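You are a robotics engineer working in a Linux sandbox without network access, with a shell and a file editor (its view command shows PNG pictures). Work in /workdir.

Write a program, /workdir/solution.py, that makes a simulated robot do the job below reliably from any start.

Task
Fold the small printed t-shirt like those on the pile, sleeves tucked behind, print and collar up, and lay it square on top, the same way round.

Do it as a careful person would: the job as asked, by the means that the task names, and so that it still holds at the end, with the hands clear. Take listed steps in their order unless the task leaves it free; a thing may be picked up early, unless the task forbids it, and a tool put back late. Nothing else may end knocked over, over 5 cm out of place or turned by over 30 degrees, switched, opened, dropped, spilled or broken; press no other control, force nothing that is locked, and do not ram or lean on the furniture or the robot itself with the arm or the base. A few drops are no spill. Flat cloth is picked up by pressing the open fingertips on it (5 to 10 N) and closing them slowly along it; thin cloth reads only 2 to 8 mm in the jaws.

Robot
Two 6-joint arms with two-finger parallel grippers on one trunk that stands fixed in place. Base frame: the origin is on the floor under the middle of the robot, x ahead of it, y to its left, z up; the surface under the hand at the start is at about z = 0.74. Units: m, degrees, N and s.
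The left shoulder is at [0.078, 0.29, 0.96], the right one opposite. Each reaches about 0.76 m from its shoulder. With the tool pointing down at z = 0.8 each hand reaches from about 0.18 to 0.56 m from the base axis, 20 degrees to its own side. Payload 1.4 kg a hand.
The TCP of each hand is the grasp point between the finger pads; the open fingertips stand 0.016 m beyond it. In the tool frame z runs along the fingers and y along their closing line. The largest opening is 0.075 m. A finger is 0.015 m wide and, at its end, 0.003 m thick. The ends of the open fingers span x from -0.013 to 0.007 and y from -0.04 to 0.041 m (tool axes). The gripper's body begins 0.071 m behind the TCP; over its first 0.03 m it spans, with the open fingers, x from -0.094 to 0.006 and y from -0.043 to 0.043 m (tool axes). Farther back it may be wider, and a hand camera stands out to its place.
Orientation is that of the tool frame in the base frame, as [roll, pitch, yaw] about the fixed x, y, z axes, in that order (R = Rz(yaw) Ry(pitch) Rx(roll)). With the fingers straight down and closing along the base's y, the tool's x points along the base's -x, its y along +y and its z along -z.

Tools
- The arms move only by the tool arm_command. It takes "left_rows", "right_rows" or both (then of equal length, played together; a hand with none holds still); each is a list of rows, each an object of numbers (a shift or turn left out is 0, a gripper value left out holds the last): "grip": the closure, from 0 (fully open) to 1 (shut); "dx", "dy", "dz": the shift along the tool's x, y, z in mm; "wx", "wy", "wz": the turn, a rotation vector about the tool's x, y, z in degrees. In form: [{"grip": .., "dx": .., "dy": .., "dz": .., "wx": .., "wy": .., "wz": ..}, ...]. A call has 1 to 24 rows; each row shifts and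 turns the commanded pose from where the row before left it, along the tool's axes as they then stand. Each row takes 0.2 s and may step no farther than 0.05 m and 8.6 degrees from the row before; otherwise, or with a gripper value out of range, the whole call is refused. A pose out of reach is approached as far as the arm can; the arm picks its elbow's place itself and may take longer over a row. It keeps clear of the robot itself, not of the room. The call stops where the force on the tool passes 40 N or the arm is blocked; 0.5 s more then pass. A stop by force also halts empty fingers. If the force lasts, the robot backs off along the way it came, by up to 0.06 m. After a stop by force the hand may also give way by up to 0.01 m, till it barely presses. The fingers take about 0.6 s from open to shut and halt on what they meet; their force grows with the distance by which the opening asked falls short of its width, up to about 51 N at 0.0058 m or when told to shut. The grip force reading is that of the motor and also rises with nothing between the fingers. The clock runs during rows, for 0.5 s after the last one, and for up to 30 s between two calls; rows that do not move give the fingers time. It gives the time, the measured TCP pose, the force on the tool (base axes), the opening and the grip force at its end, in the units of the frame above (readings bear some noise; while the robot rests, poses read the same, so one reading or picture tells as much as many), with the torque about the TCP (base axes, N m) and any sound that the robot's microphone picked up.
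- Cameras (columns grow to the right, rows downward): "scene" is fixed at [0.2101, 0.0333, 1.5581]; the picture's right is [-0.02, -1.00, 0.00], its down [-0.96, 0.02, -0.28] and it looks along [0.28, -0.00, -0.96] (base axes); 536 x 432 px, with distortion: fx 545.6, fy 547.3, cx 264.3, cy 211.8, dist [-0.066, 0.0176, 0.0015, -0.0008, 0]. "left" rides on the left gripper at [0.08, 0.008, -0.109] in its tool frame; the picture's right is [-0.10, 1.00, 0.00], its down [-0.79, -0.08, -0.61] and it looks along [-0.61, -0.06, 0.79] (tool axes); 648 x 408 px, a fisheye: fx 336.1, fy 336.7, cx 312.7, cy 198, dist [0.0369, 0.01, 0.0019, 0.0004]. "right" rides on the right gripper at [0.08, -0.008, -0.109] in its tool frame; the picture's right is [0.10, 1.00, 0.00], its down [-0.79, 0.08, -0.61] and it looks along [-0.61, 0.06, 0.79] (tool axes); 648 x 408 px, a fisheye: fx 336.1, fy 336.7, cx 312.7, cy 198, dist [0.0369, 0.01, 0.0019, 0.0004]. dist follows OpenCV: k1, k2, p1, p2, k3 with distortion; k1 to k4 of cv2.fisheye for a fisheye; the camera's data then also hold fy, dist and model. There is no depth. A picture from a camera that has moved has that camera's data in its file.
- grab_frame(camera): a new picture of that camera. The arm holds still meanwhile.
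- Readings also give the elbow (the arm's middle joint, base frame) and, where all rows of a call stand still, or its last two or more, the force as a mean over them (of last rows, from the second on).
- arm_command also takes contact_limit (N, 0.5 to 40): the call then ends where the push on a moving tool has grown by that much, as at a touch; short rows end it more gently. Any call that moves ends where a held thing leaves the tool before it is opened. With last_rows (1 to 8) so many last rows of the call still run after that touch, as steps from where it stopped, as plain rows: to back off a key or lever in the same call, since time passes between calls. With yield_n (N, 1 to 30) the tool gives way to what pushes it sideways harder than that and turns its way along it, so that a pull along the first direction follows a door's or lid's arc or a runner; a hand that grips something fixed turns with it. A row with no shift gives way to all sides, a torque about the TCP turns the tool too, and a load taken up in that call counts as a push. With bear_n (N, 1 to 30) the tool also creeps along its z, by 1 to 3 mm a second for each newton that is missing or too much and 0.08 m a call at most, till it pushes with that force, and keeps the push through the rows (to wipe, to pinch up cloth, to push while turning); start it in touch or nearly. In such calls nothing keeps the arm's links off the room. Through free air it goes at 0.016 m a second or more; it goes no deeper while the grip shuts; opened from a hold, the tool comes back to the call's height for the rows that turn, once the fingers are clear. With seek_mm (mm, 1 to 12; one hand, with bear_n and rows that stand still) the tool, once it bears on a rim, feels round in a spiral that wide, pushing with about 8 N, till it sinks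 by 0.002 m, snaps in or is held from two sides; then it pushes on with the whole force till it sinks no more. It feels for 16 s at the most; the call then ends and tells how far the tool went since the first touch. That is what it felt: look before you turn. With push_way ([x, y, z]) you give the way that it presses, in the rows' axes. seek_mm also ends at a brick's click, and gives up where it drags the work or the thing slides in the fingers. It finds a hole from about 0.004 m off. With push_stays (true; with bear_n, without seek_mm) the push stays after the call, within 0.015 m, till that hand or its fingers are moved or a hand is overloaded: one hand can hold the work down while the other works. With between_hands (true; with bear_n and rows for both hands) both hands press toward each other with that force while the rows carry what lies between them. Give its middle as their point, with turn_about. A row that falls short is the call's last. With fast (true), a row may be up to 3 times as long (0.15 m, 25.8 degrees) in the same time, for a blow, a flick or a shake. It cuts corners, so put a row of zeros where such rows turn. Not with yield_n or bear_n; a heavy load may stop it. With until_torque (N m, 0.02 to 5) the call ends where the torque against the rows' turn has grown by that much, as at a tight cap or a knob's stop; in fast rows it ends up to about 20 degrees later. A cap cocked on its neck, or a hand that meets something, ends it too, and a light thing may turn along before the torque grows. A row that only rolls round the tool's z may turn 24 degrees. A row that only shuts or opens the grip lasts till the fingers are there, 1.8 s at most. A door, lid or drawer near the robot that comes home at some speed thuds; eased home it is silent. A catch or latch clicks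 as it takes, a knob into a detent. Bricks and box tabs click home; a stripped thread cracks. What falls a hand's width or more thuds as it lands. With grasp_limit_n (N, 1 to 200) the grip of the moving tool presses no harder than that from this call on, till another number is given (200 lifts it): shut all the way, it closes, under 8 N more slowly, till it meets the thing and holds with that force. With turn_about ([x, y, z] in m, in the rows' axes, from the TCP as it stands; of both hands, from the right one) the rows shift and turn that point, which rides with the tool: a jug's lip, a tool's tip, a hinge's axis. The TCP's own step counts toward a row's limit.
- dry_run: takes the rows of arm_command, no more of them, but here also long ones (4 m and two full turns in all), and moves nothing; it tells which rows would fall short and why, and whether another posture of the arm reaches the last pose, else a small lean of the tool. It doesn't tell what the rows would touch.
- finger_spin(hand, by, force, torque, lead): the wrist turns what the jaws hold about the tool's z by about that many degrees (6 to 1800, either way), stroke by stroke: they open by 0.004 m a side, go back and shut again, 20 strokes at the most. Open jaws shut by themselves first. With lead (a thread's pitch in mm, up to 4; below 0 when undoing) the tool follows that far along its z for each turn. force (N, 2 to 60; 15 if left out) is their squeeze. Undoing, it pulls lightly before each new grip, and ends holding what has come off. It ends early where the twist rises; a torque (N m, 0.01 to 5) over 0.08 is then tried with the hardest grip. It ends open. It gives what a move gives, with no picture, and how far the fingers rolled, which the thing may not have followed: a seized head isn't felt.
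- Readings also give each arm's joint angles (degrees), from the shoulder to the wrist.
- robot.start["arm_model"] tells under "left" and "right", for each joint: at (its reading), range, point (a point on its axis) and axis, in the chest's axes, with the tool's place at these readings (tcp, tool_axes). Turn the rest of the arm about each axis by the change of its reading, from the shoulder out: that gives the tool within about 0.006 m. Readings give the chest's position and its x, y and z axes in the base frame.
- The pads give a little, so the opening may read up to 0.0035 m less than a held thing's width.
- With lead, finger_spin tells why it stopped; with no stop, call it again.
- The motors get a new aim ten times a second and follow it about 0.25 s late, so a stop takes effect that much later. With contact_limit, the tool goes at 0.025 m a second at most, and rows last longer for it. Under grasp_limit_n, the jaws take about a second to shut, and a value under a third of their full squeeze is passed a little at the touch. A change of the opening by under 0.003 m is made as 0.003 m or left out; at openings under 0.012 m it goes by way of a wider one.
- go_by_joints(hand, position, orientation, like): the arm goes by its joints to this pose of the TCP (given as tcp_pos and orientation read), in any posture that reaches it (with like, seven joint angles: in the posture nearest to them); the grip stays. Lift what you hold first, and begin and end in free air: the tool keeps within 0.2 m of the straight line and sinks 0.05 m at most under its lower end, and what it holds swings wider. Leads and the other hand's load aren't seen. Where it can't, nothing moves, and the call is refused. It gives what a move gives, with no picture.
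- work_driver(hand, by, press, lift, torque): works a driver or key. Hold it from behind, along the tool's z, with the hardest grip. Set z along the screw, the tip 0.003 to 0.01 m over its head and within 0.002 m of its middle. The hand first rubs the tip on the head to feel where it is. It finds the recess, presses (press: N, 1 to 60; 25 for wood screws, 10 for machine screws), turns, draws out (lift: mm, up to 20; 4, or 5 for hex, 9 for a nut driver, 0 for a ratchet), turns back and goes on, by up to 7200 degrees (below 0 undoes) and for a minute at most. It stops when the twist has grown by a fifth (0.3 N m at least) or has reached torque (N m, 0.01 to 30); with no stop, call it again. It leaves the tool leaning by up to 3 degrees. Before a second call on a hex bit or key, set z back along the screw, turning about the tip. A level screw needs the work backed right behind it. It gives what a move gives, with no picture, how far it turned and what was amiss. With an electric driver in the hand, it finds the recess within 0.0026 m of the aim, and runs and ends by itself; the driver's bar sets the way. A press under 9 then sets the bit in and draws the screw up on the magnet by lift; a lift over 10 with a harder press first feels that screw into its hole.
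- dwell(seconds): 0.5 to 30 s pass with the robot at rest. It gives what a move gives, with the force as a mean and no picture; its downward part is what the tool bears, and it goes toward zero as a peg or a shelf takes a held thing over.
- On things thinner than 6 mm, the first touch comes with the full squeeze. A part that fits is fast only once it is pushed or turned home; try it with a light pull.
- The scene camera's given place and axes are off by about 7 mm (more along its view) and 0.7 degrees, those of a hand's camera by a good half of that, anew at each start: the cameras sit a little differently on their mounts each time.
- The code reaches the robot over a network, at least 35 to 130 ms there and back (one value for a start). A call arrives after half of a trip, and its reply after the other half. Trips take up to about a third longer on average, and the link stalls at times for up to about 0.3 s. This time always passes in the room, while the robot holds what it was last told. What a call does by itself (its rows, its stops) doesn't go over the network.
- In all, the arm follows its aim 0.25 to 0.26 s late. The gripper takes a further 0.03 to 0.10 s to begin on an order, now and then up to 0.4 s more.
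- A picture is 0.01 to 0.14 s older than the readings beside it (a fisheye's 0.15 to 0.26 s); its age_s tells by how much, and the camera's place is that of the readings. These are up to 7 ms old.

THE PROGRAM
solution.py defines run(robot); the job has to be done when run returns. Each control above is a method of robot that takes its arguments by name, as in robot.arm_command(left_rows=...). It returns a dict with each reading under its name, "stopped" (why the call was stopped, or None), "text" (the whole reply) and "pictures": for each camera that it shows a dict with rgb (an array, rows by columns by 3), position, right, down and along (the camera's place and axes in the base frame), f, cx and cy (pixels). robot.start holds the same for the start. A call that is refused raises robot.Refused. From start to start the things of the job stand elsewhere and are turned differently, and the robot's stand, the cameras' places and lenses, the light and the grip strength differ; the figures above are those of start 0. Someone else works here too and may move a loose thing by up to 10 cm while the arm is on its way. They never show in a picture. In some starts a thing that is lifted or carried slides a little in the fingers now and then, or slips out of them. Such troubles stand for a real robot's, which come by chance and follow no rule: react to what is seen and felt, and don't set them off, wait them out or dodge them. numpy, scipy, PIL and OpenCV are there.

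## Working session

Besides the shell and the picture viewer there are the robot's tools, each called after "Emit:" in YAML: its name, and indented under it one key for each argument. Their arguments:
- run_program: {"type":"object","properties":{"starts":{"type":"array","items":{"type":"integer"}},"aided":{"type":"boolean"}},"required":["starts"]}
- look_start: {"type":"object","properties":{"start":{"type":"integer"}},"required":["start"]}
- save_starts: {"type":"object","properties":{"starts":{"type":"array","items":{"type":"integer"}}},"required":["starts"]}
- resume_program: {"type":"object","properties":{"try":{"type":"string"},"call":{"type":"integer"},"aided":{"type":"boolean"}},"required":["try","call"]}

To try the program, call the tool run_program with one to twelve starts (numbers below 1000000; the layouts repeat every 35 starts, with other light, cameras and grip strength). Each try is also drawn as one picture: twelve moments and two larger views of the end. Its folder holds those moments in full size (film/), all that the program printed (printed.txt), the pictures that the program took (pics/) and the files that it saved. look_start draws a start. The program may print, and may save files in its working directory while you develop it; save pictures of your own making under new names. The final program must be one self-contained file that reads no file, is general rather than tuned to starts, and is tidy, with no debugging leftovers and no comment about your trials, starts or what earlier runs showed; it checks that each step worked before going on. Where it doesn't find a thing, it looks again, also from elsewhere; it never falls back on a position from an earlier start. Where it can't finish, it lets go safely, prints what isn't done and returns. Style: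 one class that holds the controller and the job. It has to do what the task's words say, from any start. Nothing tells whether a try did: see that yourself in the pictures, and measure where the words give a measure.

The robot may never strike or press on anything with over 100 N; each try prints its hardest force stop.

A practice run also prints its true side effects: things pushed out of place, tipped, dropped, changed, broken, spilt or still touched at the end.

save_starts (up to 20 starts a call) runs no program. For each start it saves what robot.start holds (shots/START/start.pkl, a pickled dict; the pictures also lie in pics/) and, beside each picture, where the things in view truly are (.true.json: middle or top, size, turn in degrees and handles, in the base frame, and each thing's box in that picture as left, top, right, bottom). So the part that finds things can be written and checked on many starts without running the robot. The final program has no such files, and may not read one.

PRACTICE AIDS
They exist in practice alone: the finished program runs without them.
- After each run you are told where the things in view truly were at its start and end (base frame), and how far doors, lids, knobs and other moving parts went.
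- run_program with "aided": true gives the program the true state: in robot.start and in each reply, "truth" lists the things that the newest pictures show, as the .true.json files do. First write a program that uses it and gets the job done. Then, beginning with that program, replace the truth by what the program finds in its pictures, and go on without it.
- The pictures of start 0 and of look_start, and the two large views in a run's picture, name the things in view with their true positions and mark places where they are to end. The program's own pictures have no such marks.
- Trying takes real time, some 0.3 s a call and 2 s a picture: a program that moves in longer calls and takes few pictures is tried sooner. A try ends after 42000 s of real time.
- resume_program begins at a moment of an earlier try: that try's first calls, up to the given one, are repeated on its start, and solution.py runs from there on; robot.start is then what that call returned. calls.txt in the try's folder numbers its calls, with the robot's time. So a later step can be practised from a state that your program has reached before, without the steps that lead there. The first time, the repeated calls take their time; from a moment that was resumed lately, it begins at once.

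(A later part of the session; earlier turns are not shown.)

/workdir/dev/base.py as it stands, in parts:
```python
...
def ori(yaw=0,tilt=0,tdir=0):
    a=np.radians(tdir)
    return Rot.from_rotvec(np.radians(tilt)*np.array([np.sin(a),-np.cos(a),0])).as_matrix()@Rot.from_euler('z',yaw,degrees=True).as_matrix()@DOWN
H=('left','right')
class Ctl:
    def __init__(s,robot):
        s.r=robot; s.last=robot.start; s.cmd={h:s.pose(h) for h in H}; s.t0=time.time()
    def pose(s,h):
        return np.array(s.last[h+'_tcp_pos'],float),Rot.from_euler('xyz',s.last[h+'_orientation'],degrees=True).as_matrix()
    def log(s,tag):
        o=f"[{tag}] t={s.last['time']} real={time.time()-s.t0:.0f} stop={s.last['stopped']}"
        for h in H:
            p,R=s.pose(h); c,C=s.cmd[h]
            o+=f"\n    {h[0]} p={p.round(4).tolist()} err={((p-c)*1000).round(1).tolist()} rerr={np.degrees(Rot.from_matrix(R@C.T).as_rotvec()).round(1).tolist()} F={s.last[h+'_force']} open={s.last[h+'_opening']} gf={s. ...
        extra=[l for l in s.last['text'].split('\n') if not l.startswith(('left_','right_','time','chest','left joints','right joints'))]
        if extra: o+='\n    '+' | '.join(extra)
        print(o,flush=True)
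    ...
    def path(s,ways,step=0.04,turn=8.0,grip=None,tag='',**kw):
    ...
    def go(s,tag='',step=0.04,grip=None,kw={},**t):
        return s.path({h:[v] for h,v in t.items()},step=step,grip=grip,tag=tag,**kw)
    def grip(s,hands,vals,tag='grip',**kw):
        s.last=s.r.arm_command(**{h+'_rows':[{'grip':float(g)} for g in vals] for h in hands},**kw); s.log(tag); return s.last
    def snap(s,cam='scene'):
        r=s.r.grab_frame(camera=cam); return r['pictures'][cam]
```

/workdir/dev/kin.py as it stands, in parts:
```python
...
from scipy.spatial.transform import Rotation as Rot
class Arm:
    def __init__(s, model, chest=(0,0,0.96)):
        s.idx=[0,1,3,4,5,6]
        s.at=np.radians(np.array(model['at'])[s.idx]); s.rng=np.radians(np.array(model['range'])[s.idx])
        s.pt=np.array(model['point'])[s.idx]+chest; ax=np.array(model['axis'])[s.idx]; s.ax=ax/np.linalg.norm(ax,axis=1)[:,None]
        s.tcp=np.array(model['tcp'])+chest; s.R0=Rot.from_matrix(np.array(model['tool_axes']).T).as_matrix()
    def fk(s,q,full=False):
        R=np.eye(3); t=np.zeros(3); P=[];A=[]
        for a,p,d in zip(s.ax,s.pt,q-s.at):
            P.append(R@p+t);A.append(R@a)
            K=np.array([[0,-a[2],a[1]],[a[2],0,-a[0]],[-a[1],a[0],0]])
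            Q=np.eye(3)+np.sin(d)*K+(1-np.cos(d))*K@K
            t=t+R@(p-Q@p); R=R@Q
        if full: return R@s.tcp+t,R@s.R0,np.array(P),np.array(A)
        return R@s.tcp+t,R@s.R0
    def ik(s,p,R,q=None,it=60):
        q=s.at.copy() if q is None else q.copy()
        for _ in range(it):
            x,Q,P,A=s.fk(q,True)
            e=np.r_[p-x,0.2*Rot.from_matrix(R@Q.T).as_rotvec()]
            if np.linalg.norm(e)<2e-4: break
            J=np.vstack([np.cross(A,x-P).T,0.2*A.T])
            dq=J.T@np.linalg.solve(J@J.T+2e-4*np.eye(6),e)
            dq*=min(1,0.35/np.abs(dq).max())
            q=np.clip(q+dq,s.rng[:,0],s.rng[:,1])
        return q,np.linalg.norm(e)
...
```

Emit:
run_program:
  starts: [0]
  aided: true

```text
start 0: the program ran to its end; ended at 16 s after 15 calls; force stops 0; side effects: kids tee is still touched; picture: runs/005_start0/film.png
truly, at the start (base frame, m): small printed t-shirt middle [0.454, 0.096, 0.742], its own corners (two of the hem, then the upper outer ends) [[0.226, 0.268, 0.742], [0.219, -0.065, 0.742], [0.563, -0.159, 0.743], [0.574, 0.346, 0.743]], the middle of its top edge [0.657, 0.092, 0.742], 100% lying open; folded printed t-shirt middle [0.435, -0.326, 0.792], turned -99.0 degrees; folded printed t-shirt middle [0.438, -0.339, 0.771], turned -98.0 degrees; folded printed t-shirt middle [0.444, -0.335, 0.75], turned -101.0 degrees
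truly, at the end (base frame, m): small printed t-shirt middle [0.378, 0.109, 0.817], its own corners (two of the hem, then the upper outer ends) [[0.255, 0.188, 0.922], [0.244, 0.005, 0.912], [0.453, -0.136, 0.743], [0.429, 0.358, 0.741]], the middle of its top edge [0.537, 0.117, 0.742], 69% lying open; folded printed t-shirt middle [0.435, -0.326, 0.792], turned -99.0 degrees; folded printed t-shirt middle [0.438, -0.339, 0.771], turned -98.0 degrees; folded printed t-shirt middle [0.444, -0.335, 0.75], turned -101.0 degrees
[above] t=1.8 real=3 stop=None
    l p=[0.249, 0.2097, 0.8057] err=[-6.0, -0.3, 5.7] rerr=[1.3, 1.7, 0.4] F=[-0.4, 0.1, 0.6] open=0.045 gf=0.0
    r p=[0.2518, -0.014, 0.8082] err=[1.8, -4.0, 8.2] rerr=[-0.1, 0.1, 1.0] F=[-1.2, -0.2, 0.3] open=0.045 gf=0.0
[near] t=2.5 real=4 stop=None
    l p=[0.2507, 0.2102, 0.7706] err=[-4.3, 0.2, 5.6] rerr=[1.1, 1.3, 0.4] F=[-0.4, 0.7, 0.2] open=0.045 gf=0.1
    r p=[0.2497, -0.0155, 0.7706] err=[-0.3, -5.5, 5.6] rerr=[-0.5, 0.4, 0.3] F=[0.4, -0.3, 0.1] open=0.045 gf=0.1
[grip] t=4.8 real=26 stop=None
    l p=[0.2591, 0.2072, 0.7579] err=[4.1, -2.8, -7.1] rerr=[0.4, -0.6, 0.4] F=[0.3, -0.6, 11.2] open=0.045 gf=0.1
    r p=[0.2547, -0.009, 0.7598] err=[4.7, 1.0, -5.2] rerr=[0.9, -0.7, 0.3] F=[-0.1, -0.9, 6.9] open=0.045 gf=0.3
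[grip] t=12.4 real=137 stop=None
    l p=[0.2594, 0.2059, 0.7578] err=[4.4, -4.1, -7.2] rerr=[-0.4, -0.4, 0.2] F=[-0.4, 0.9, 7.8] open=0.0035 gf=19.2
    r p=[0.2564, -0.003, 0.7593] err=[6.4, 7.0, -5.7] rerr=[2.5, -0.9, 0.2] F=[-0.1, -0.2, 8.1] open=0.0029 gf=50.9
[grip] t=13.2 real=152 stop=None
    l p=[0.2594, 0.2059, 0.7578] err=[4.4, -4.1, -7.2] rerr=[-0.4, -0.4, 0.2] F=[-1.4, 0.7, 7.2] open=0.0035 gf=19.1
    r p=[0.2564, -0.0029, 0.7593] err=[6.4, 7.1, -5.7] rerr=[2.5, -0.9, 0.2] F=[0.4, -0.3, 8.5] open=0.0029 gf=51.1
[lift] t=14.4 real=169 stop=None
    l p=[0.262, 0.2042, 0.8283] err=[7.0, -5.8, -21.7] rerr=[-1.3, -1.2, 0.2] F=[-0.3, -2.0, -0.9] open=0.0035 gf=19.3
    r p=[0.255, -0.006, 0.8211] err=[5.0, 4.0, -28.9] rerr=[1.8, -0.4, 0.2] F=[0.5, 1.1, -1.0] open=0.0029 gf=51.3
[lift] t=15.8 real=195 stop=None
    l p=[0.2879, 0.2004, 0.9777] err=[7.9, -9.6, -22.3] rerr=[-2.1, -0.7, -0.5] F=[0.2, -0.9, -0.8] open=0.0035 gf=19.2
    r p=[0.2787, -0.0049, 0.9668] err=[3.7, 5.1, -33.2] rerr=[1.4, 0.5, 0.3] F=[0.2, 1.2, 0.1] open=0.0029 gf=50.6
{'name': 'small printed t-shirt', 'centre': [0.378, 0.109, 0.817], 'corners': [[0.244, -0.009, 0.938], [0.443, -0.143, 0.743], [0.552, 0.172, 0.742], [0.418, 0.364, 0.742]], 'top_z': 0.979, 'own_corners': [[0.256, 0.187, 0.922], [0.244, 0.004, 0.912], [0.453, -0.136, 0.743], [0.429, 0.358, 0.741]], 'lies_open': 0.69, 'neck': [0.537, 0.117, 0.742]}
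```

```bash
cd /workdir; d=$(ls -d runs/* | tail -1); echo $d; ls $d/pics; cat $d/printed.txt
```

```text
runs/005_start0
000_left.json
000_left.png
000_right.json
000_right.png
000_scene.json
000_scene.png
003_left.json
003_left.png
005_left.json
005_left.png
008_left.json
008_left.png
011_scene.json
011_scene.png
012_left.json
012_left.png
014_scene.json
014_scene.png
015_left.json
015_left.png
016_scene.json
016_scene.png
[above] t=1.8 real=3 stop=None
    l p=[0.249, 0.2097, 0.8057] err=[-6.0, -0.3, 5.7] rerr=[1.3, 1.7, 0.4] F=[-0.4, 0.1, 0.6] open=0.045 gf=0.0
    r p=[0.2518, -0.014, 0.8082] err=[1.8, -4.0, 8.2] rerr=[-0.1, 0.1, 1.0] F=[-1.2, -0.2, 0.3] open=0.045 gf=0.0
[near] t=2.5 real=4 stop=None
    l p=[0.2507, 0.2102, 0.7706] err=[-4.3, 0.2, 5.6] rerr=[1.1, 1.3, 0.4] F=[-0.4, 0.7, 0.2] open=0.045 gf=0.1
    r p=[0.2497, -0.0155, 0.7706] err=[-0.3, -5.5, 5.6] rerr=[-0.5, 0.4, 0.3] F=[0.4, -0.3, 0.1] open=0.045 gf=0.1
[grip] t=4.8 real=26 stop=None
    l p=[0.2591, 0.2072, 0.7579] err=[4.1, -2.8, -7.1] rerr=[0.4, -0.6, 0.4] F=[0.3, -0.6, 11.2] open=0.045 gf=0.1
    r p=[0.2547, -0.009, 0.7598] err=[4.7, 1.0, -5.2] rerr=[0.9, -0.7, 0.3] F=[-0.1, -0.9, 6.9] open=0.045 gf=0.3
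[grip] t=12.4 real=137 stop=None
    l p=[0.2594, 0.2059, 0.7578] err=[4.4, -4.1, -7.2] rerr=[-0.4, -0.4, 0.2] F=[-0.4, 0.9, 7.8] open=0.0035 gf=19.2
    r p=[0.2564, -0.003, 0.7593] err=[6.4, 7.0, -5.7] rerr=[2.5, -0.9, 0.2] F=[-0.1, -0.2, 8.1] open=0.0029 gf=50.9
[grip] t=13.2 real=152 stop=None
    l p=[0.2594, 0.2059, 0.7578] err=[4.4, -4.1, -7.2] rerr=[-0.4, -0.4, 0.2] F=[-1.4, 0.7, 7.2] open=0.0035 gf=19.1
    r p=[0.2564, -0.0029, 0.7593] err=[6.4, 7.1, -5.7] rerr=[2.5, -0.9, 0.2] F=[0.4, -0.3, 8.5] open=0.0029 gf=51.1
[lift] t=14.4 real=169 stop=None
    l p=[0.262, 0.2042, 0.8283] err=[7.0, -5.8, -21.7] rerr=[-1.3, -1.2, 0.2] F=[-0.3, -2.0, -0.9] open=0.0035 gf=19.3
    r p=[0.255, -0.006, 0.8211] err=[5.0, 4.0, -28.9] rerr=[1.8, -0.4, 0.2] F=[0.5, 1.1, -1.0] open=0.0029 gf=51.3
[lift] t=15.8 real=195 stop=None
    l p=[0.2879, 0.2004, 0.9777] err=[7.9, -9.6, -22.3] rerr=[-2.1, -0.7, -0.5] F=[0.2, -0.9, -0.8] open=0.0035 gf=19.2
    r p=[0.2787, -0.0049, 0.9668] err=[3.7, 5.1, -33.2] rerr=[1.4, 0.5, 0.3] F=[0.2, 1.2, 0.1] open=0.0029 gf=50.6
{'name': 'small printed t-shirt', 'centre': [0.378, 0.109, 0.817], 'corners': [[0.244, -0.009, 0.938], [0.443, -0.143, 0.743], [0.552, 0.172, 0.742], [0.418, 0.364, 0.742]], 'top_z': 0.979, 'own_corners': [[0.256, 0.187, 0.922], [0.244, 0.004, 0.912], [0.453, -0.136, 0.743], [0.429, 0.358, 0.741]], 'lies_open': 0.69, 'neck': [0.537, 0.117, 0.742]}
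```

```bash
cd /workdir; cat > dev/sheet.py <<'E'
import sys,glob,cv2,numpy as np,os
# usage: sheet.py rundir [cols] [first] [last] [cams] [scale]
d=sys.argv[1]
if not os.path.isdir(d): d=sorted(glob.glob(f'runs/{int(d):03d}_*'))[0] if d!='last' else sorted(glob.glob('runs/*'))[-1]
cols=int(sys.argv[2]) if len(sys.argv)>2 else 3
a=int(sys.argv[3]) if len(sys.argv)>3 else 1; b=int(sys.argv[4]) if len(sys.argv)>4 else 9999
cams=sys.argv[5].split(',') if len(sys.argv)>5 else ['scene','left','right']
sc=float(sys.argv[6]) if len(sys.argv)>6 else 1
ims=[]
lut=(255*(np.arange(256)/255)**0.6).astype('u1')
for f in sorted(glob.glob(d+'/pics/*.png')):
    n=os.path.basename(f)[:-4]; k,c=n.split('_')[:2]
    if a<=int(k)<=b and c in cams:
        im=lut[cv2.imread(f)]; W=648 if cams!=['scene'] else 536
        o=np.zeros((432,W,3),'u1'); o[:im.shape[0],:im.shape[1]]=im
        o=cv2.resize(o,None,fx=sc,fy=sc,interpolation=cv2.INTER_AREA)
        cv2.putText(o,n,(4,18),0,0.6,(0,255,0),2); ims.append(o)
while len(ims)%cols: ims.append(np.zeros_like(ims[0]))
cv2.imwrite('dev/sheet.png',np.vstack([np.hstack(ims[r:r+cols]) for r in range(0,len(ims),cols)]))
E
python3 dev/sheet.py last 3
```

```text
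(no output)
```

View /workdir/dev/sheet.png

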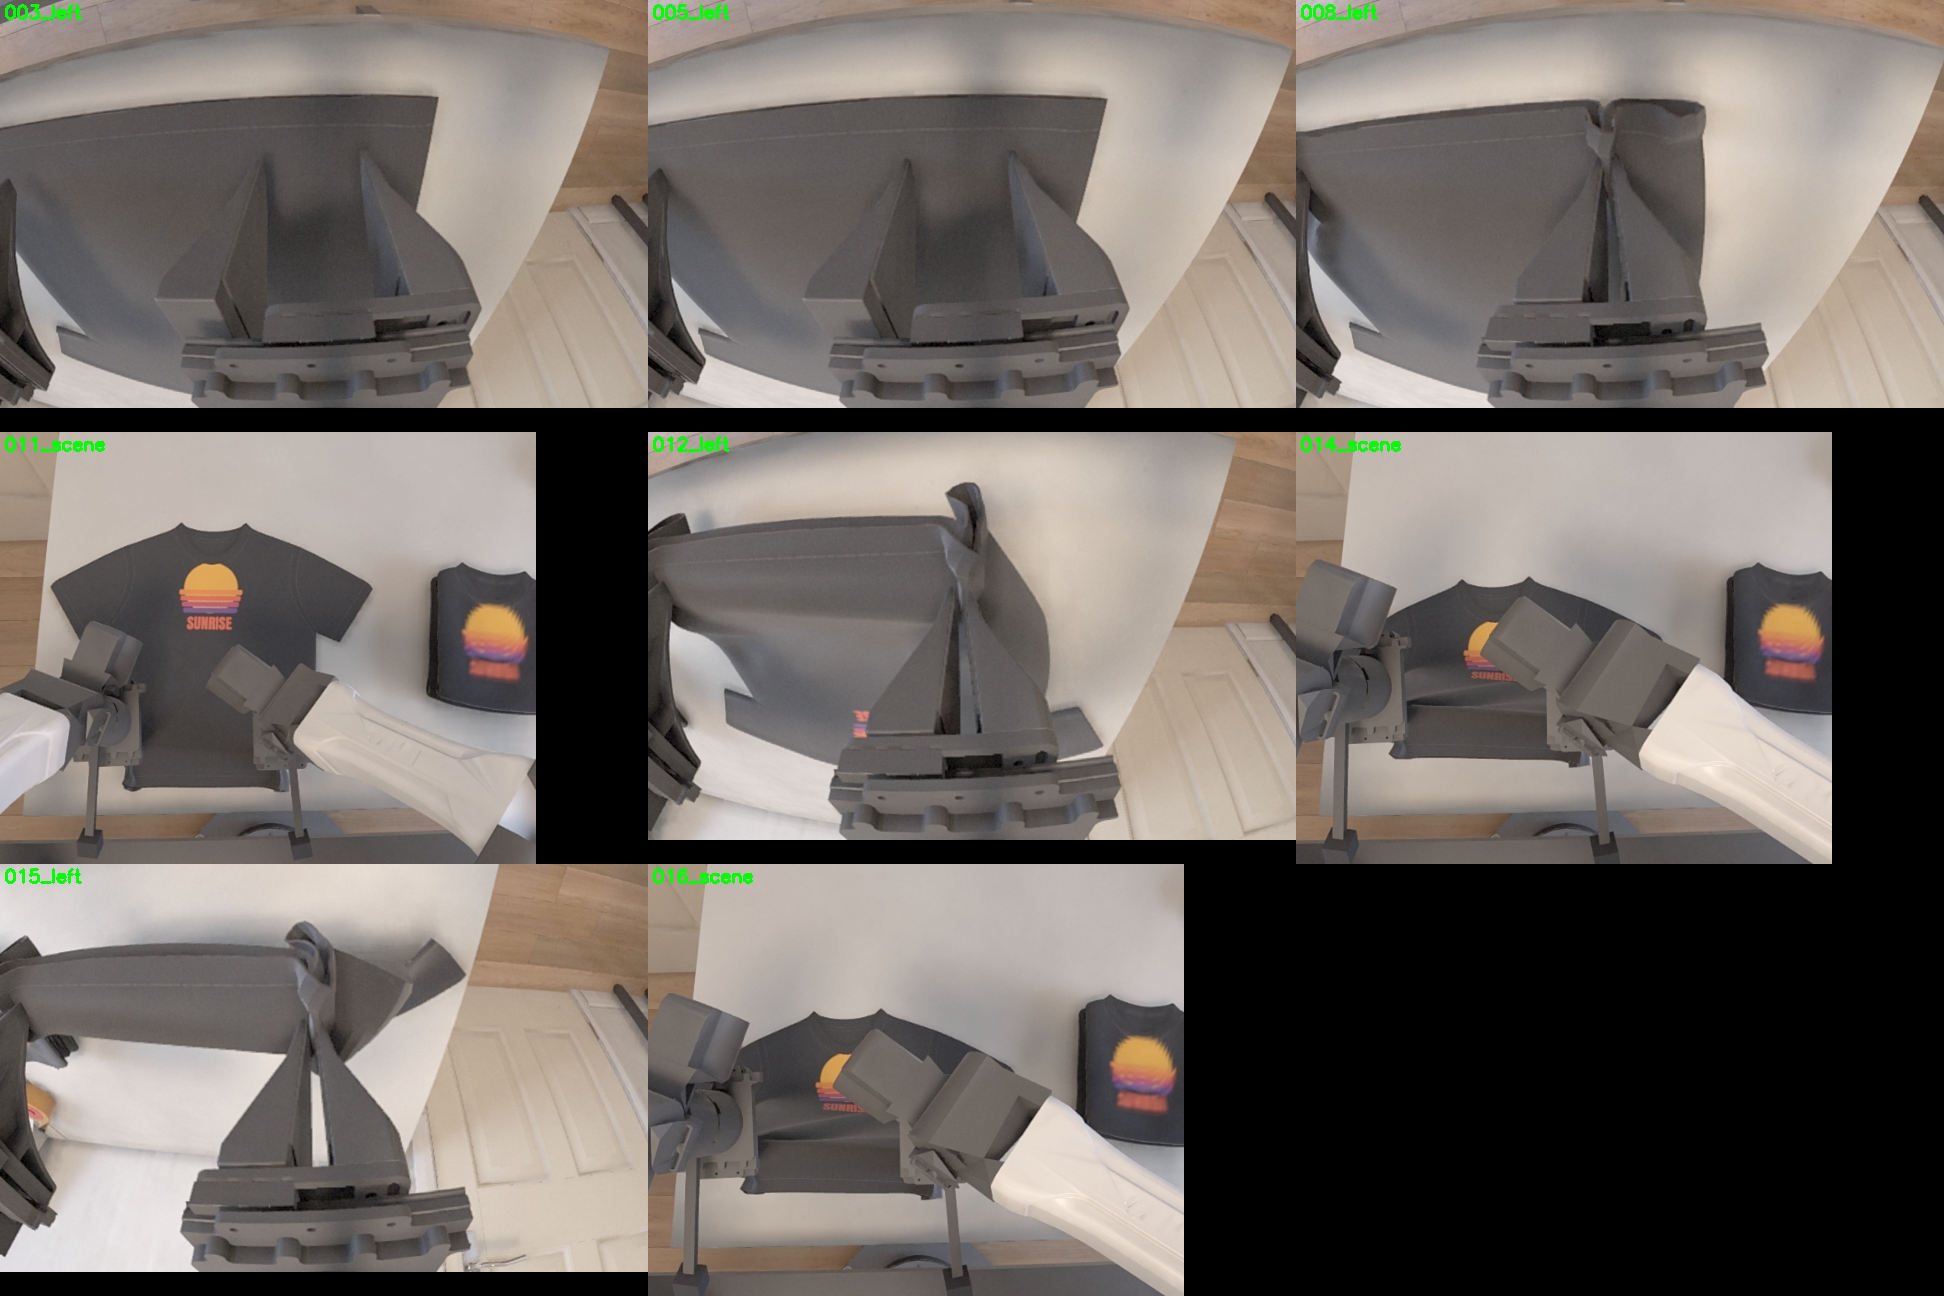

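```bash
cd /workdir; python3 - <<'E'
k=open('dev/kin.py').read()
k=k[k.index('class Arm'):k.index('DOWN=')]
s=open('dev/base.py').read()
s=s.replace("class Ctl:",k+"class Ctl:")
s=s.replace("s.t0=time.time()","s.t0=time.time(); s.arm={h:Arm(robot.start['arm_model'][h]) for h in H} if 'arm_model' in robot.start else ARMS()")
s+='''
    def lean(s,h,p,yaw=0,tdir=None,tmin=0):
        "least lean toward tdir (default: radial) that reaches p with some margin"
        p=np.asarray(p,float); b=s.arm[h].pt[0]; hd=np.degrees(np.arctan2(p[1]-b[1],p[0]-b[0]))
        td=hd if tdir is None else tdir
        q=None
        for t in np.arange(tmin,100,5):
            q,e=s.arm[h].ik(p,ori(yaw,t,td),q,it=25)
            if e<1e-3 and q[2]>np.radians(25) and q[3]<np.radians(84): return ori(yaw,t,td)
        print('NO REACH',h,p,yaw); return ori(yaw,80,td)
    def pinch(s,at,open_=0.045,depth=0.018,z=0.742,close=4):
        "at: hand -> (xy, R); the fingertips go to xy"
        g=1-open_/0.075
        def tcp(xy,R,zz): return np.r_[xy[:2],zz]-0.016*R[:,2]
        s.path({h:[(tcp(xy,R,z+0.05),R)] for h,(xy,R) in at.items()},grip=g,tag='above',step=0.048)
        s.path({h:[(tcp(xy,R,z+0.005),R),(tcp(xy,R,z-depth),R)] for h,(xy,R) in at.items()},step=0.025,tag='press')
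        s.last=s.r.arm_command(**{h+'_rows':[{'grip':float(v),'dz':0.05} for v in np.linspace(g,1,close+1)[1:]]+[{'dz':-0.05*close}] for h in at}); s.log('close')
    def truth(s,tag=''):
        r=s.r.grab_frame(camera='scene')
        for t in r.get('truth',[]):
            if t['name'].startswith('small'): print('TRUTH',tag,t)
def ARMS():
    m={'left': {'at': [28.85, 11.48, 0.0, 90.04, 78.22, 90.52, 28.08], 'range': [[-148.0, 173.0], [-88.0, 118.0], [0.0, 0.0], [2.0, 175.0], [-88.0, 88.0], [2.0, 178.0], [-118.0, 118.0]], 'point': [[0.06, 0.3, -0.0409], [0.0775, 0.2903, 0.0], [0.0775, 0.2903, 0.0], [0.1235, 0.265, 0.2587], [0.3443, 0.1434, 0.2686], [0.3792, 0.1242, 0.1948], [0.3449, 0.1434, 0.1593]], 'axis': [[0.0, 0.0, -1.0], [0.4825, 0.8759, 0.0], [0.0, 0.0, 0.0], [0.4825, 0.8759, 0.0], [0.4825, 0.8759, 0.0], [0.8759, -0.4825, 0.0046], [-0.0084, -0.0057, 0.9999]], 'tcp': [0.302, 0.1448, 0.0279], 'tool_axes': [[-0.9999, 0.0135, -0.0083], [0.0135, 0.9999, 0.0058], [0.0084, 0.0057, -0.9999]]}, 'right': {'at': [34.91, 21.93, 0.0, 85.04, 73.0, 90.18, 33.99], 'range': [[-148.0, 173.0], [-88.0, 118.0], [0.0, 0.0], [2.0, 175.0], [-88.0, 88.0], [2.0, 178.0], [-118.0, 118.0]], 'point': [[0.06, -0.3, -0.0409], [0.0764, -0.2885, 0.0], [0.0764, -0.2885, 0.0], [0.1572, -0.2321, 0.2449], [0.3637, -0.088, 0.2308], [0.3962, -0.0654, 0.1568], [0.3639, -0.088, 0.1215]], 'axis': [[0.0, 0.0, 1.0], [-0.5723, 0.82, 0.0], [0.0, 0.0, 0.0], [-0.5723, 0.82, 0.0], [-0.5723, 0.82, 0.0], [-0.82, -0.5723, -0.0006], [0.0023, -0.0023, -1.0]], 'tcp': [0.3202, -0.0891, -0.0096], 'tool_axes': [[-0.9999, -0.0162, -0.0023], [-0.0162, 0.9999, -0.0023], [0.0023, -0.0023, -1.0]]}}
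    return {h:Arm(m[h]) for h in H}
'''
open('dev/base.py','w').write(s)
E
cat > dev/p2.py <<'E'
def run(robot):
    c=Ctl(robot)
    T=[t for t in robot.start['truth'] if t['name'].startswith('small')][0]
    k=np.array(T['own_corners']); hem=(k[0]+k[1])[:2]/2; eu=np.array(T['neck'][:2])-hem; eu/=np.linalg.norm(eu); ev=np.array([-eu[1],eu[0]])
    S=lambda u,v: hem+u*eu+v*ev
    var={0.096:1,0.084:2,0.003:3,0.03:4}[T['centre'][1]]
    def way(h,pts,yaw=0,tmin=0): 
        yaws=yaw if isinstance(yaw,list) else [yaw]*len(pts)
        return [(np.array(p),c.lean(h,p,y,tmin=tmin)) for p,y in zip(pts,yaws)]
    def leave():
        c.grip(H,[0.5])
        c.path({h:[(c.cmd[h][0]-0.05*c.cmd[h][1][:,2]+[0,0,0.04],c.cmd[h][1])] for h in H})
        c.go('aside',step=0.049,left=([0.25,0.40,1.0],ori(10)),right=([0.25,-0.40,1.0],ori(-10)))
        c.truth('end')
    if var==1:
        c.pinch({'left':(S(0.015,0.135),ori(0)),'right':(S(0.015,-0.135),ori(0))},open_=0.04)
        yc=0.06; w=0.118
        c.path({h:way(h,[(0.26,yc+sg*w,0.9),(0.26,yc+sg*w,1.05),(0.24,yc+sg*w,1.21)]) for h,sg in zip(H,(1,-1))},tag='lift')
        c.truth('hang'); c.snap('left')
        c.path({h:way(h,[(0.24,yc+sg*w,1.17),(0.45,yc+sg*w,0.97),(0.66,yc+sg*w,0.78)],tmin=40) for h,sg in zip(H,(1,-1))},tag='lay',step=0.03)
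        leave()
    if var==2:
        a=S(0.415,0.095); b=S(0.015,0.095)
        c.pinch({'left':(a,ori(0,40,0)),'right':(b,ori(0))},open_=0.035)
        f=lambda p,dv,z: (*(p+dv*ev),z)
        pts=lambda p:[f(p,-0.08,0.85),f(p,-0.16,0.95)]
        c.path({'left':way('left',pts(a)),'right':way('right',pts(b))},tag='lift')
        c.truth('hang'); c.snap('left')
        pts=lambda p:[f(p,-0.16,0.92),f(p,-0.08,0.84),f(p,0.0,0.765)]
        c.path({'left':way('left',pts(a)),'right':way('right',pts(b))},tag='lay',step=0.03)
        leave()
    if var==3:
        a=S(0.41,0.105); b=S(0.41,-0.105)
        c.pinch({'left':(a,ori(0,42,0)),'right':(b,ori(0,42,0))},open_=0.035)
        yc=0.0; w=0.09
        c.path({h:way(h,[(0.60,yc+sg*w,0.9),(0.58,yc+sg*w,1.05),(0.58,yc+sg*w,1.21)]) for h,sg in zip(H,(1,-1))},tag='lift')
        c.truth('hang'); c.snap('left')
        c.path({h:way(h,[(0.62,yc+sg*w,1.17),(0.42,yc+sg*w,0.97),(0.22,yc+sg*w,0.77)]) for h,sg in zip(H,(1,-1))},tag='lay',step=0.03)
        leave()
    if var==4:
        a=S(0.415,0.095); b=S(0.015,0.095)
        c.pinch({'left':(a,ori(0,42,0)),'right':(b,ori(0))},open_=0.035)
        m=(a+b)/2; L=0.2
        def pts(sg):
            return [(m[0]+dx+sg*L*np.cos(np.radians(t)),y+sg*L*np.sin(np.radians(t)),z) for dx,y,t,z in ((0,m[1]-0.05,3,0.93),(-0.02,m[1]-0.1,3,1.12),(-0.04,0.03,45,1.12),(0.13,0.03,90,1.12))]
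        c.path({'left':way('left',pts(1),[0,0,35,70]),'right':way('right',pts(-1),[0,0,45,80])},tag='lift')
        c.truth('hang'); c.snap('left')
        pts=lambda sg:[(0.61,0.03+sg*L,1.09),(0.44,0.03+sg*L,0.93),(0.26,0.03+sg*L,0.77)]
        c.path({'left':way('left',pts(1),70),'right':way('right',pts(-1),80)},tag='lay',step=0.03)
        leave()
E
cat dev/base.py dev/p2.py > solution.py
```

```text
(no output)
```

Emit:
run_program:
  starts: [0,3,6,7]
  aided: true

```text
start 0: the program ran to its end; ended at 28 s after 11 calls; force stops 0; side effects: none; picture: runs/006_start0/film.png
truly, at the start (base frame, m): small printed t-shirt middle [0.454, 0.096, 0.742], its own corners (two of the hem, then the upper outer ends) [[0.226, 0.268, 0.742], [0.219, -0.065, 0.742], [0.563, -0.159, 0.743], [0.574, 0.346, 0.743]], the middle of its top edge [0.657, 0.092, 0.742], 100% lying open; folded printed t-shirt middle [0.435, -0.326, 0.792], turned -99.0 degrees; folded printed t-shirt middle [0.438, -0.339, 0.771], turned -98.0 degrees; folded printed t-shirt middle [0.444, -0.335, 0.75], turned -101.0 degrees
truly, at the end (base frame, m): small printed t-shirt middle [0.447, 0.15, 0.752], its own corners (two of the hem, then the upper outer ends) [[0.672, 0.196, 0.762], [0.422, 0.221, 0.75], [0.272, 0.076, 0.741], [0.372, 0.219, 0.761]], the middle of its top edge [0.308, 0.121, 0.762], 40% lying open; folded printed t-shirt middle [0.435, -0.326, 0.792], turned -99.0 degrees; folded printed t-shirt middle [0.438, -0.339, 0.771], turned -98.0 degrees; folded printed t-shirt middle [0.444, -0.335, 0.75], turned -101.0 degrees; banded t-shirt roll middle [0.472, -0.548, 0.76], turned -89.0 degrees
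(row 3: the arm would meet the robot's body; short by 0.013 m and 0.0 degrees) | right hand out of reach, approached as far as the arm can: row 3 (row 3: the arm would meet the robot's body; short by 0.015 m and 0.0 degrees)
[close] t=14.4 real=330 stop=None
    l p=[0.2409, 0.2357, 0.7584] err=[0.5, -0.4, 18.4] rerr=[0.6, 0.1, 0.3] F=[-1.0, -1.0, 4.9] open=0.0042 gf=17.2
    r p=[0.2376, -0.032, 0.7607] err=[3.1, 1.8, 20.7] rerr=[0.7, -0.6, 0.2] F=[-0.5, -0.8, 1.3] open=0.0 gf=0.0
[lift] t=18.1 real=414 stop=None
    l p=[0.2374, 0.1848, 1.2153] err=[-2.6, 6.8, 5.3] rerr=[2.3, 2.2, 0.3] F=[-0.3, -0.7, -0.8] open=0.0042 gf=16.2
    r p=[0.2428, -0.0616, 1.2169] err=[2.8, -3.6, 6.9] rerr=[-2.4, 0.8, -0.0] F=[-0.7, 0.4, -1.2] open=0.0 gf=0.1
TRUTH hang {'name': 'small printed t-shirt', 'centre': [0.253, 0.172, 0.956], 'corners': [[0.174, 0.124, 0.912], [0.243, 0.077, 0.744], [0.31, 0.216, 0.767], [0.239, 0.264, 0.877]], 'top_z': 1.227, 'own_corners': [[0.242, 0.177, 1.189], [0.233, 0.229, 0.946], [0.25, 0.086, 0.741], [0.194, 0.205, 0.885]], 'lies_open': 0.11, 'neck': [0.266, 0.142, 0.798]}
[lay] t=23.2 real=505 stop=None
    l p=[0.6575, 0.1732, 0.798] err=[-2.5, -4.8, 18.0] rerr=[-1.2, -0.2, -0.5] F=[-3.1, 0.4, 0.2] open=0.004 gf=16.7
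    r p=[0.6634, -0.0512, 0.807] err=[3.4, 6.8, 27.0] rerr=[1.5, -0.9, 0.2] F=[-4.2, -0.3, 0.0] open=0.0 gf=0.1
[grip] t=24.1 real=516 stop=None
    l p=[0.6614, 0.174, 0.8024] err=[1.4, -4.0, 22.4] rerr=[-1.0, -0.9, -0.4] F=[-2.9, 1.1, 0.0] open=0.037 gf=0.1
    r p=[0.6699, -0.0497, 0.8206] err=[9.9, 8.3, 40.6] rerr=[1.9, -2.4, 0.2] F=[1.3, 0.1, 0.6] open=0.0381 gf=0.0
[] t=25.3 real=521 stop=None
    l p=[0.64, 0.1791, 0.8742] err=[11.5, -5.3, 15.9] rerr=[-1.0, -1.8, -0.4] F=[2.1, 0.1, 1.6] open=0.037 gf=0.0
    r p=[0.6349, -0.0637, 0.8697] err=[4.7, 6.3, 11.4] rerr=[1.0, -0.5, 0.4] F=[1.7, 1.3, 1.3] open=0.0381 gf=0.0
[aside] t=28.2 real=524 stop=None
    l p=[0.2579, 0.3983, 1.0109] err=[7.9, -1.7, 10.9] rerr=[-0.6, -0.8, 0.9] F=[0.0, 0.0, -0.1] open=0.037 gf=0.0
    r p=[0.2594, -0.4, 1.0124] err=[9.4, 0.0, 12.4] rerr=[0.2, -1.5, -1.3] F=[1.7, -0.8, 2.2] open=0.0381 gf=0.1
TRUTH end {'name': 'small printed t-shirt', 'centre': [0.447, 0.15, 0.752], 'corners': [[0.288, 0.174, 0.76], [0.254, 0.07, 0.751], [0.705, 0.173, 0.752], [0.697, 0.201, 0.751]], 'top_z': 0.788, 'own_corners': [[0.672, 0.196, 0.762], [0.422, 0.221, 0.75], [0.272, 0.076, 0.741], [0.372, 0.219, 0.761]], 'lies_open': 0.4, 'neck': [0.308, 0.121, 0.762]}

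start 3: the program ran to its end; ended at 16 s after 11 calls; force stops 2, the hardest at 40 N; side effects: kids tee is still touched; picture: runs/006_start3/film.png
truly, at the start (base frame, m): small printed t-shirt middle [0.493, 0.084, 0.742], its own corners (two of the hem, then the upper outer ends) [[0.253, 0.238, 0.742], [0.271, -0.094, 0.742], [0.621, -0.161, 0.743], [0.594, 0.342, 0.743]], the middle of its top edge [0.696, 0.095, 0.742], 100% lying open; folded printed t-shirt middle [0.376, -0.299, 0.792], turned -92.0 degrees; folded printed t-shirt middle [0.379, -0.307, 0.771], turned -91.0 degrees; folded printed t-shirt middle [0.385, -0.303, 0.75], turned -94.0 degrees
truly, at the end (base frame, m): small printed t-shirt middle [0.497, 0.096, 0.746], its own corners (two of the hem, then the upper outer ends) [[0.254, 0.14, 0.742], [0.302, -0.092, 0.742], [0.656, -0.103, 0.742], [0.596, 0.281, 0.742]], the middle of its top edge [0.684, 0.162, 0.742], 80% lying open; folded printed t-shirt middle [0.376, -0.299, 0.792], turned -92.0 degrees; folded printed t-shirt middle [0.385, -0.303, 0.75], turned -94.0 degrees; folded printed t-shirt middle [0.379, -0.307, 0.771], turned -91.0 degrees
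    l p=[0.6232, 0.2107, 0.8044] err=[-48.2, 21.9, 39.4] rerr=[12.4, 55.2, 6.3] F=[3.8, -1.1, -0.6] open=0.0025 gf=51.4
    r p=[0.2775, 0.1642, 0.7726] err=[5.5, -3.5, 7.6] rerr=[-3.4, 2.5, 0.5] F=[2.0, 3.1, 1.9] open=0.0029 gf=51.9
    left hand out of reach, approached as far as the arm can: row 5 (row 5: the arm would meet the other arm; short by 0.015 m and 5.0 degrees) | right hand out of reach, approached as far as the arm can: row 5 (row 5: the arm can't take that pose from this posture; short by 0.005 m and 0.0 degrees) | the right forearm leant on something, up to 25 N | stops so far: 2, the hardest at 40 N | stopped in row 6 (right hand): the force on the tool passed its limit at 40 N (the readings are from after the stop); the commanded pose is now the measured one
[grip] t=14.5 real=293 stop=None
    l p=[0.6273, 0.2037, 0.8054] err=[-44.1, 14.9, 40.4] rerr=[12.3, 53.9, 5.6] F=[1.4, -0.1, -0.8] open=0.0375 gf=0.0
    r p=[0.2766, 0.1624, 0.7684] err=[4.6, -5.3, 3.4] rerr=[-3.7, 2.5, 0.5] F=[2.1, 3.2, 1.4] open=0.0379 gf=0.0
    stops so far: 2, the hardest at 40 N
[] t=15.3 real=307 stop=None
    l p=[0.6336, 0.2024, 0.8197] err=[10.7, 4.8, 6.0] rerr=[12.0, 52.4, 5.7] F=[-0.9, 0.1, -0.5] open=0.0375 gf=0.0
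    r p=[0.2766, 0.1622, 0.7686] err=[6.4, -1.5, -86.2] rerr=[-3.7, 2.5, 0.5] F=[2.0, 2.4, -0.3] open=0.0379 gf=0.0
    left hand out of reach, approached as far as the arm can: row 1 (row 1: the arm would meet the other arm; short by 0.012 m and 0.0 degrees) | right hand out of reach, approached as far as the arm can: row 1 (row 1: the arm would meet the other arm; short by 0.026 m and 0.0 degrees) | stops so far: 2, the hardest at 40 N
[aside] t=16.2 real=323 stop=None
    l p=[0.6425, 0.2018, 0.8701] err=[392.5, -198.2, -129.9] rerr=[2.6, -28.7, -6.9] F=[-2.9, -0.2, -0.5] open=0.0375 gf=0.0
    r p=[0.2686, 0.1137, 0.7825] err=[18.6, 513.7, -217.5] rerr=[-0.8, 1.8, 9.4] F=[3.0, 2.7, -0.1] open=0.0379 gf=0.0
    left hand out of reach, approached as far as the arm can: row 1 (row 1: the arm would meet the other arm; short by 0.023 m and 4.0 degrees) | stops so far: 2, the hardest at 40 N
TRUTH end {'name': 'small printed t-shirt', 'centre': [0.497, 0.096, 0.746], 'corners': [[0.254, 0.14, 0.742], [0.302, -0.092, 0.742], [0.656, -0.103, 0.742], [0.586, 0.288, 0.743]], 'top_z': 0.781, 'own_corners': [[0.254, 0.14, 0.742], [0.302, -0.092, 0.742], [0.656, -0.103, 0.742], [0.596, 0.281, 0.742]], 'lies_open': 0.8, 'neck': [0.684, 0.162, 0.742]}

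start 6: the program ran to its end; ended at 25 s after 11 calls; force stops 0; side effects: none; picture: runs/006_start6/film.png
truly, at the start (base frame, m): small printed t-shirt middle [0.481, 0.003, 0.742], its own corners (two of the hem, then the upper outer ends) [[0.251, 0.171, 0.742], [0.248, -0.162, 0.742], [0.594, -0.25, 0.743], [0.598, 0.254, 0.743]], the middle of its top edge [0.684, 0.002, 0.742], 100% lying open; folded printed t-shirt middle [0.334, -0.442, 0.792], turned -81.0 degrees; folded printed t-shirt middle [0.34, -0.443, 0.771], turned -80.0 degrees; folded printed t-shirt middle [0.345, -0.436, 0.75], turned -83.0 degrees
truly, at the end (base frame, m): small printed t-shirt middle [0.393, 0.089, 0.752], its own corners (two of the hem, then the upper outer ends) [[0.546, 0.203, 0.742], [0.499, 0.043, 0.742], [0.518, 0.136, 0.783], [0.329, 0.106, 0.757]], the middle of its top edge [0.285, 0.137, 0.77], 44% lying open; folded printed t-shirt middle [0.334, -0.442, 0.792], turned -81.0 degrees; folded printed t-shirt middle [0.34, -0.443, 0.771], turned -80.0 degrees; folded printed t-shirt middle [0.345, -0.436, 0.75], turned -83.0 degrees; banded t-shirt roll middle [0.422, -0.648, 0.76], turned -89.0 degrees
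7.4] rerr=[1.4, -1.9, -0.0] F=[-0.4, 0.5, 1.4] open=0.0351 gf=0.1
[close] t=11.5 real=251 stop=None
    l p=[0.6586, 0.0989, 0.7608] err=[9.2, -8.2, 24.9] rerr=[-1.6, -2.5, -0.2] F=[-2.2, 0.2, 3.7] open=0.0026 gf=37.8
    r p=[0.6588, -0.0982, 0.7628] err=[10.6, 4.7, 26.9] rerr=[1.6, -2.7, -0.0] F=[-2.5, -1.1, 3.5] open=0.0 gf=6.0
NO REACH left [0.6  0.09 0.9 ] 0
NO REACH left [0.58 0.09 1.05] 0
NO REACH right [ 0.6  -0.09  0.9 ] 0
NO REACH right [ 0.58 -0.09  1.05] 0
[lift] t=15.4 real=328 stop=None
    l p=[0.5843, 0.0929, 1.2413] err=[4.3, 2.9, 31.3] rerr=[-1.6, -6.5, 0.2] F=[-1.9, 0.2, -1.4] open=0.0026 gf=38.2
    r p=[0.5823, -0.0908, 1.2486] err=[2.3, -0.8, 38.6] rerr=[1.9, -7.8, -0.2] F=[-2.7, -0.3, -1.3] open=0.0 gf=5.7
TRUTH hang {'name': 'small printed t-shirt', 'centre': [0.591, 0.089, 0.982], 'corners': [[0.538, 0.166, 0.82], [0.59, -0.019, 0.897], [0.686, 0.089, 1.087], [0.563, 0.188, 0.826]], 'top_z': 1.214, 'own_corners': [[0.631, 0.145, 0.818], [0.561, 0.072, 0.742], [0.647, 0.056, 0.87], [0.608, 0.093, 1.053]], 'lies_open': 0.13, 'neck': [0.65, 0.082, 1.13]}
[lay] t=20.9 real=431 stop=None
    l p=[0.2215, 0.0938, 0.7753] err=[1.5, 3.8, 5.3] rerr=[0.5, 0.4, -0.8] F=[0.7, 1.0, 3.8] open=0.0026 gf=37.4
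    r p=[0.2179, -0.0944, 0.7751] err=[-2.1, -4.4, 5.1] rerr=[-0.8, 0.6, 1.0] F=[-0.1, -0.5, 1.1] open=0.0 gf=5.4
[grip] t=21.9 real=450 stop=None
    l p=[0.2231, 0.0918, 0.7742] err=[3.1, 1.8, 4.2] rerr=[-0.0, -0.1, -0.4] F=[0.1, 0.1, 1.5] open=0.0374 gf=0.1
    r p=[0.2212, -0.0902, 0.7743] err=[1.2, -0.2, 4.3] rerr=[0.0, -0.2, 0.4] F=[0.6, -0.2, 1.3] open=0.038 gf=0.0
[] t=23.1 real=470 stop=None
    l p=[0.2239, 0.0899, 0.8525] err=[3.9, -0.1, -7.5] rerr=[-0.6, -0.7, -0.4] F=[0.0, -0.2, -1.6] open=0.0374 gf=0.1
    r p=[0.2246, -0.0888, 0.852] err=[4.6, 1.2, -8.0] rerr=[0.4, -0.6, 0.4] F=[0.3, -0.6, -0.1] open=0.038 gf=0.1
[aside] t=25.2 real=476 stop=None
    l p=[0.2532, 0.3993, 0.9976] err=[3.2, -0.7, -2.4] rerr=[1.4, -1.0, 2.2] F=[-1.4, -0.3, -1.2] open=0.0374 gf=0.1
    r p=[0.2513, -0.3999, 0.9963] err=[1.3, 0.1, -3.7] rerr=[-1.5, -1.1, -2.4] F=[-0.5, -0.2, -0.9] open=0.038 gf=0.1
TRUTH end {'name': 'small printed t-shirt', 'centre': [0.393, 0.089, 0.752], 'corners': [[0.191, 0.091, 0.759], [0.504, -0.055, 0.751], [0.546, 0.215, 0.742], [0.309, 0.185, 0.757]], 'top_z': 0.783, 'own_corners': [[0.546, 0.203, 0.742], [0.499, 0.043, 0.742], [0.518, 0.136, 0.783], [0.329, 0.106, 0.757]], 'lies_open': 0.44, 'neck': [0.285, 0.137, 0.77]}

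start 7: the program ran to its end; ended at 29 s after 12 calls; force stops 0; side effects: none; picture: runs/006_start7/film.png
truly, at the start (base frame, m): small printed t-shirt middle [0.469, 0.03, 0.742], its own corners (two of the hem, then the upper outer ends) [[0.229, 0.185, 0.742], [0.246, -0.148, 0.742], [0.596, -0.216, 0.743], [0.571, 0.288, 0.743]], the middle of its top edge [0.672, 0.041, 0.742], 100% lying open; folded printed t-shirt middle [0.302, -0.384, 0.792], turned -78.0 degrees; folded printed t-shirt middle [0.309, -0.385, 0.771], turned -77.0 degrees; folded printed t-shirt middle [0.313, -0.378, 0.75], turned -79.0 degrees
truly, at the end (base frame, m): small printed t-shirt middle [0.426, 0.194, 0.755], its own corners (two of the hem, then the upper outer ends) [[0.423, 0.311, 0.742], [0.502, 0.019, 0.744], [0.561, 0.217, 0.742], [0.373, 0.252, 0.757]], the middle of its top edge [0.328, 0.216, 0.782], 34% lying open; folded printed t-shirt middle [0.302, -0.384, 0.792], turned -78.0 degrees; folded printed t-shirt middle [0.309, -0.385, 0.771], turned -77.0 degrees; folded printed t-shirt middle [0.313, -0.378, 0.75], turned -79.0 degrees; banded t-shirt roll middle [0.422, -0.598, 0.76], turned -89.0 degrees
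 4.7] open=0.0027 gf=35.9
    r p=[0.2497, 0.1192, 0.765] err=[2.1, 5.1, 25.0] rerr=[1.6, -0.3, 0.4] F=[0.0, -0.6, 2.2] open=0.0 gf=11.2
NO REACH left [0.64702535 0.08495866 0.93      ] 0
NO REACH left [0.62702535 0.03495866 1.12      ] 0
NO REACH left [0.5487208  0.17142136 1.12      ] 35
NO REACH left [0.57729945 0.23       1.12      ] 70
NO REACH right [ 0.57729945 -0.17        1.12      ] 80
[lift] t=18.1 real=334 stop=None
    l p=[0.5738, 0.2284, 1.1239] err=[-3.5, -1.6, 3.9] rerr=[1.7, -0.0, 0.0] F=[-0.2, -0.8, 0.9] open=0.0024 gf=33.5
    r p=[0.5735, -0.1733, 1.1324] err=[-3.8, -3.3, 12.4] rerr=[0.7, 1.7, -1.3] F=[0.8, 0.6, 1.2] open=0.0 gf=11.2
TRUTH hang {'name': 'small printed t-shirt', 'centre': [0.57, 0.193, 0.896], 'corners': [[0.475, 0.081, 0.745], [0.554, 0.008, 0.742], [0.672, 0.261, 1.003], [0.502, 0.3, 0.742]], 'top_z': 1.11, 'own_corners': [[0.502, 0.3, 0.742], [0.554, 0.008, 0.742], [0.633, 0.233, 0.786], [0.576, 0.254, 0.954]], 'lies_open': 0.24, 'neck': [0.641, 0.237, 1.044]}
NO REACH left [0.61 0.23 1.09] 70
NO REACH right [ 0.61 -0.17  1.09] 80
[lay] t=23.3 real=442 stop=None
    l p=[0.2558, 0.2315, 0.7698] err=[-4.2, 1.5, -0.2] rerr=[-0.4, 1.9, -0.2] F=[1.5, -0.4, -0.6] open=0.0024 gf=33.6
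    r p=[0.2557, -0.179, 0.7832] err=[-4.3, -9.0, 13.2] rerr=[-1.9, 1.9, 0.9] F=[0.7, 0.7, -0.6] open=0.0 gf=10.9
[grip] t=24.5 real=467 stop=None
    l p=[0.2608, 0.2309, 0.7692] err=[0.8, 0.9, -0.8] rerr=[-0.6, 0.7, -0.2] F=[0.5, 0.9, -0.5] open=0.0373 gf=0.1
    r p=[0.26, -0.1746, 0.7823] err=[0.0, -4.6, 12.3] rerr=[-1.0, 0.7, 0.3] F=[1.2, 2.1, -0.9] open=0.0381 gf=0.1
[] t=25.8 real=490 stop=None
    l p=[0.2655, 0.23, 0.8535] err=[5.5, 0.0, -6.5] rerr=[-0.7, -1.1, -0.3] F=[-0.6, 0.3, -1.5] open=0.0373 gf=0.0
    r p=[0.2636, -0.1717, 0.8663] err=[3.6, -1.7, 6.3] rerr=[0.2, -0.6, 0.4] F=[-0.3, 0.3, -0.4] open=0.0381 gf=0.0
[aside] t=28.9 real=499 stop=None
    l p=[0.2517, 0.3971, 0.9977] err=[1.7, -2.9, -2.3] rerr=[0.3, -0.9, 1.3] F=[-2.1, -0.3, -2.1] open=0.0373 gf=0.0
    r p=[0.2475, -0.4024, 1.0123] err=[-2.5, -2.4, 12.3] rerr=[-1.1, -0.2, 1.1] F=[-2.0, 0.5, -1.1] open=0.0381 gf=0.0
TRUTH end {'name': 'small printed t-shirt', 'centre': [0.426, 0.194, 0.755], 'corners': [[0.243, 0.219, 0.746], [0.502, 0.019, 0.744], [0.572, 0.232, 0.751], [0.423, 0.311, 0.742]], 'top_z': 0.789, 'own_corners': [[0.423, 0.311, 0.742], [0.502, 0.019, 0.744], [0.561, 0.217, 0.742], [0.373, 0.252, 0.757]], 'lies_open': 0.34, 'neck': [0.328, 0.216, 0.782]}
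```

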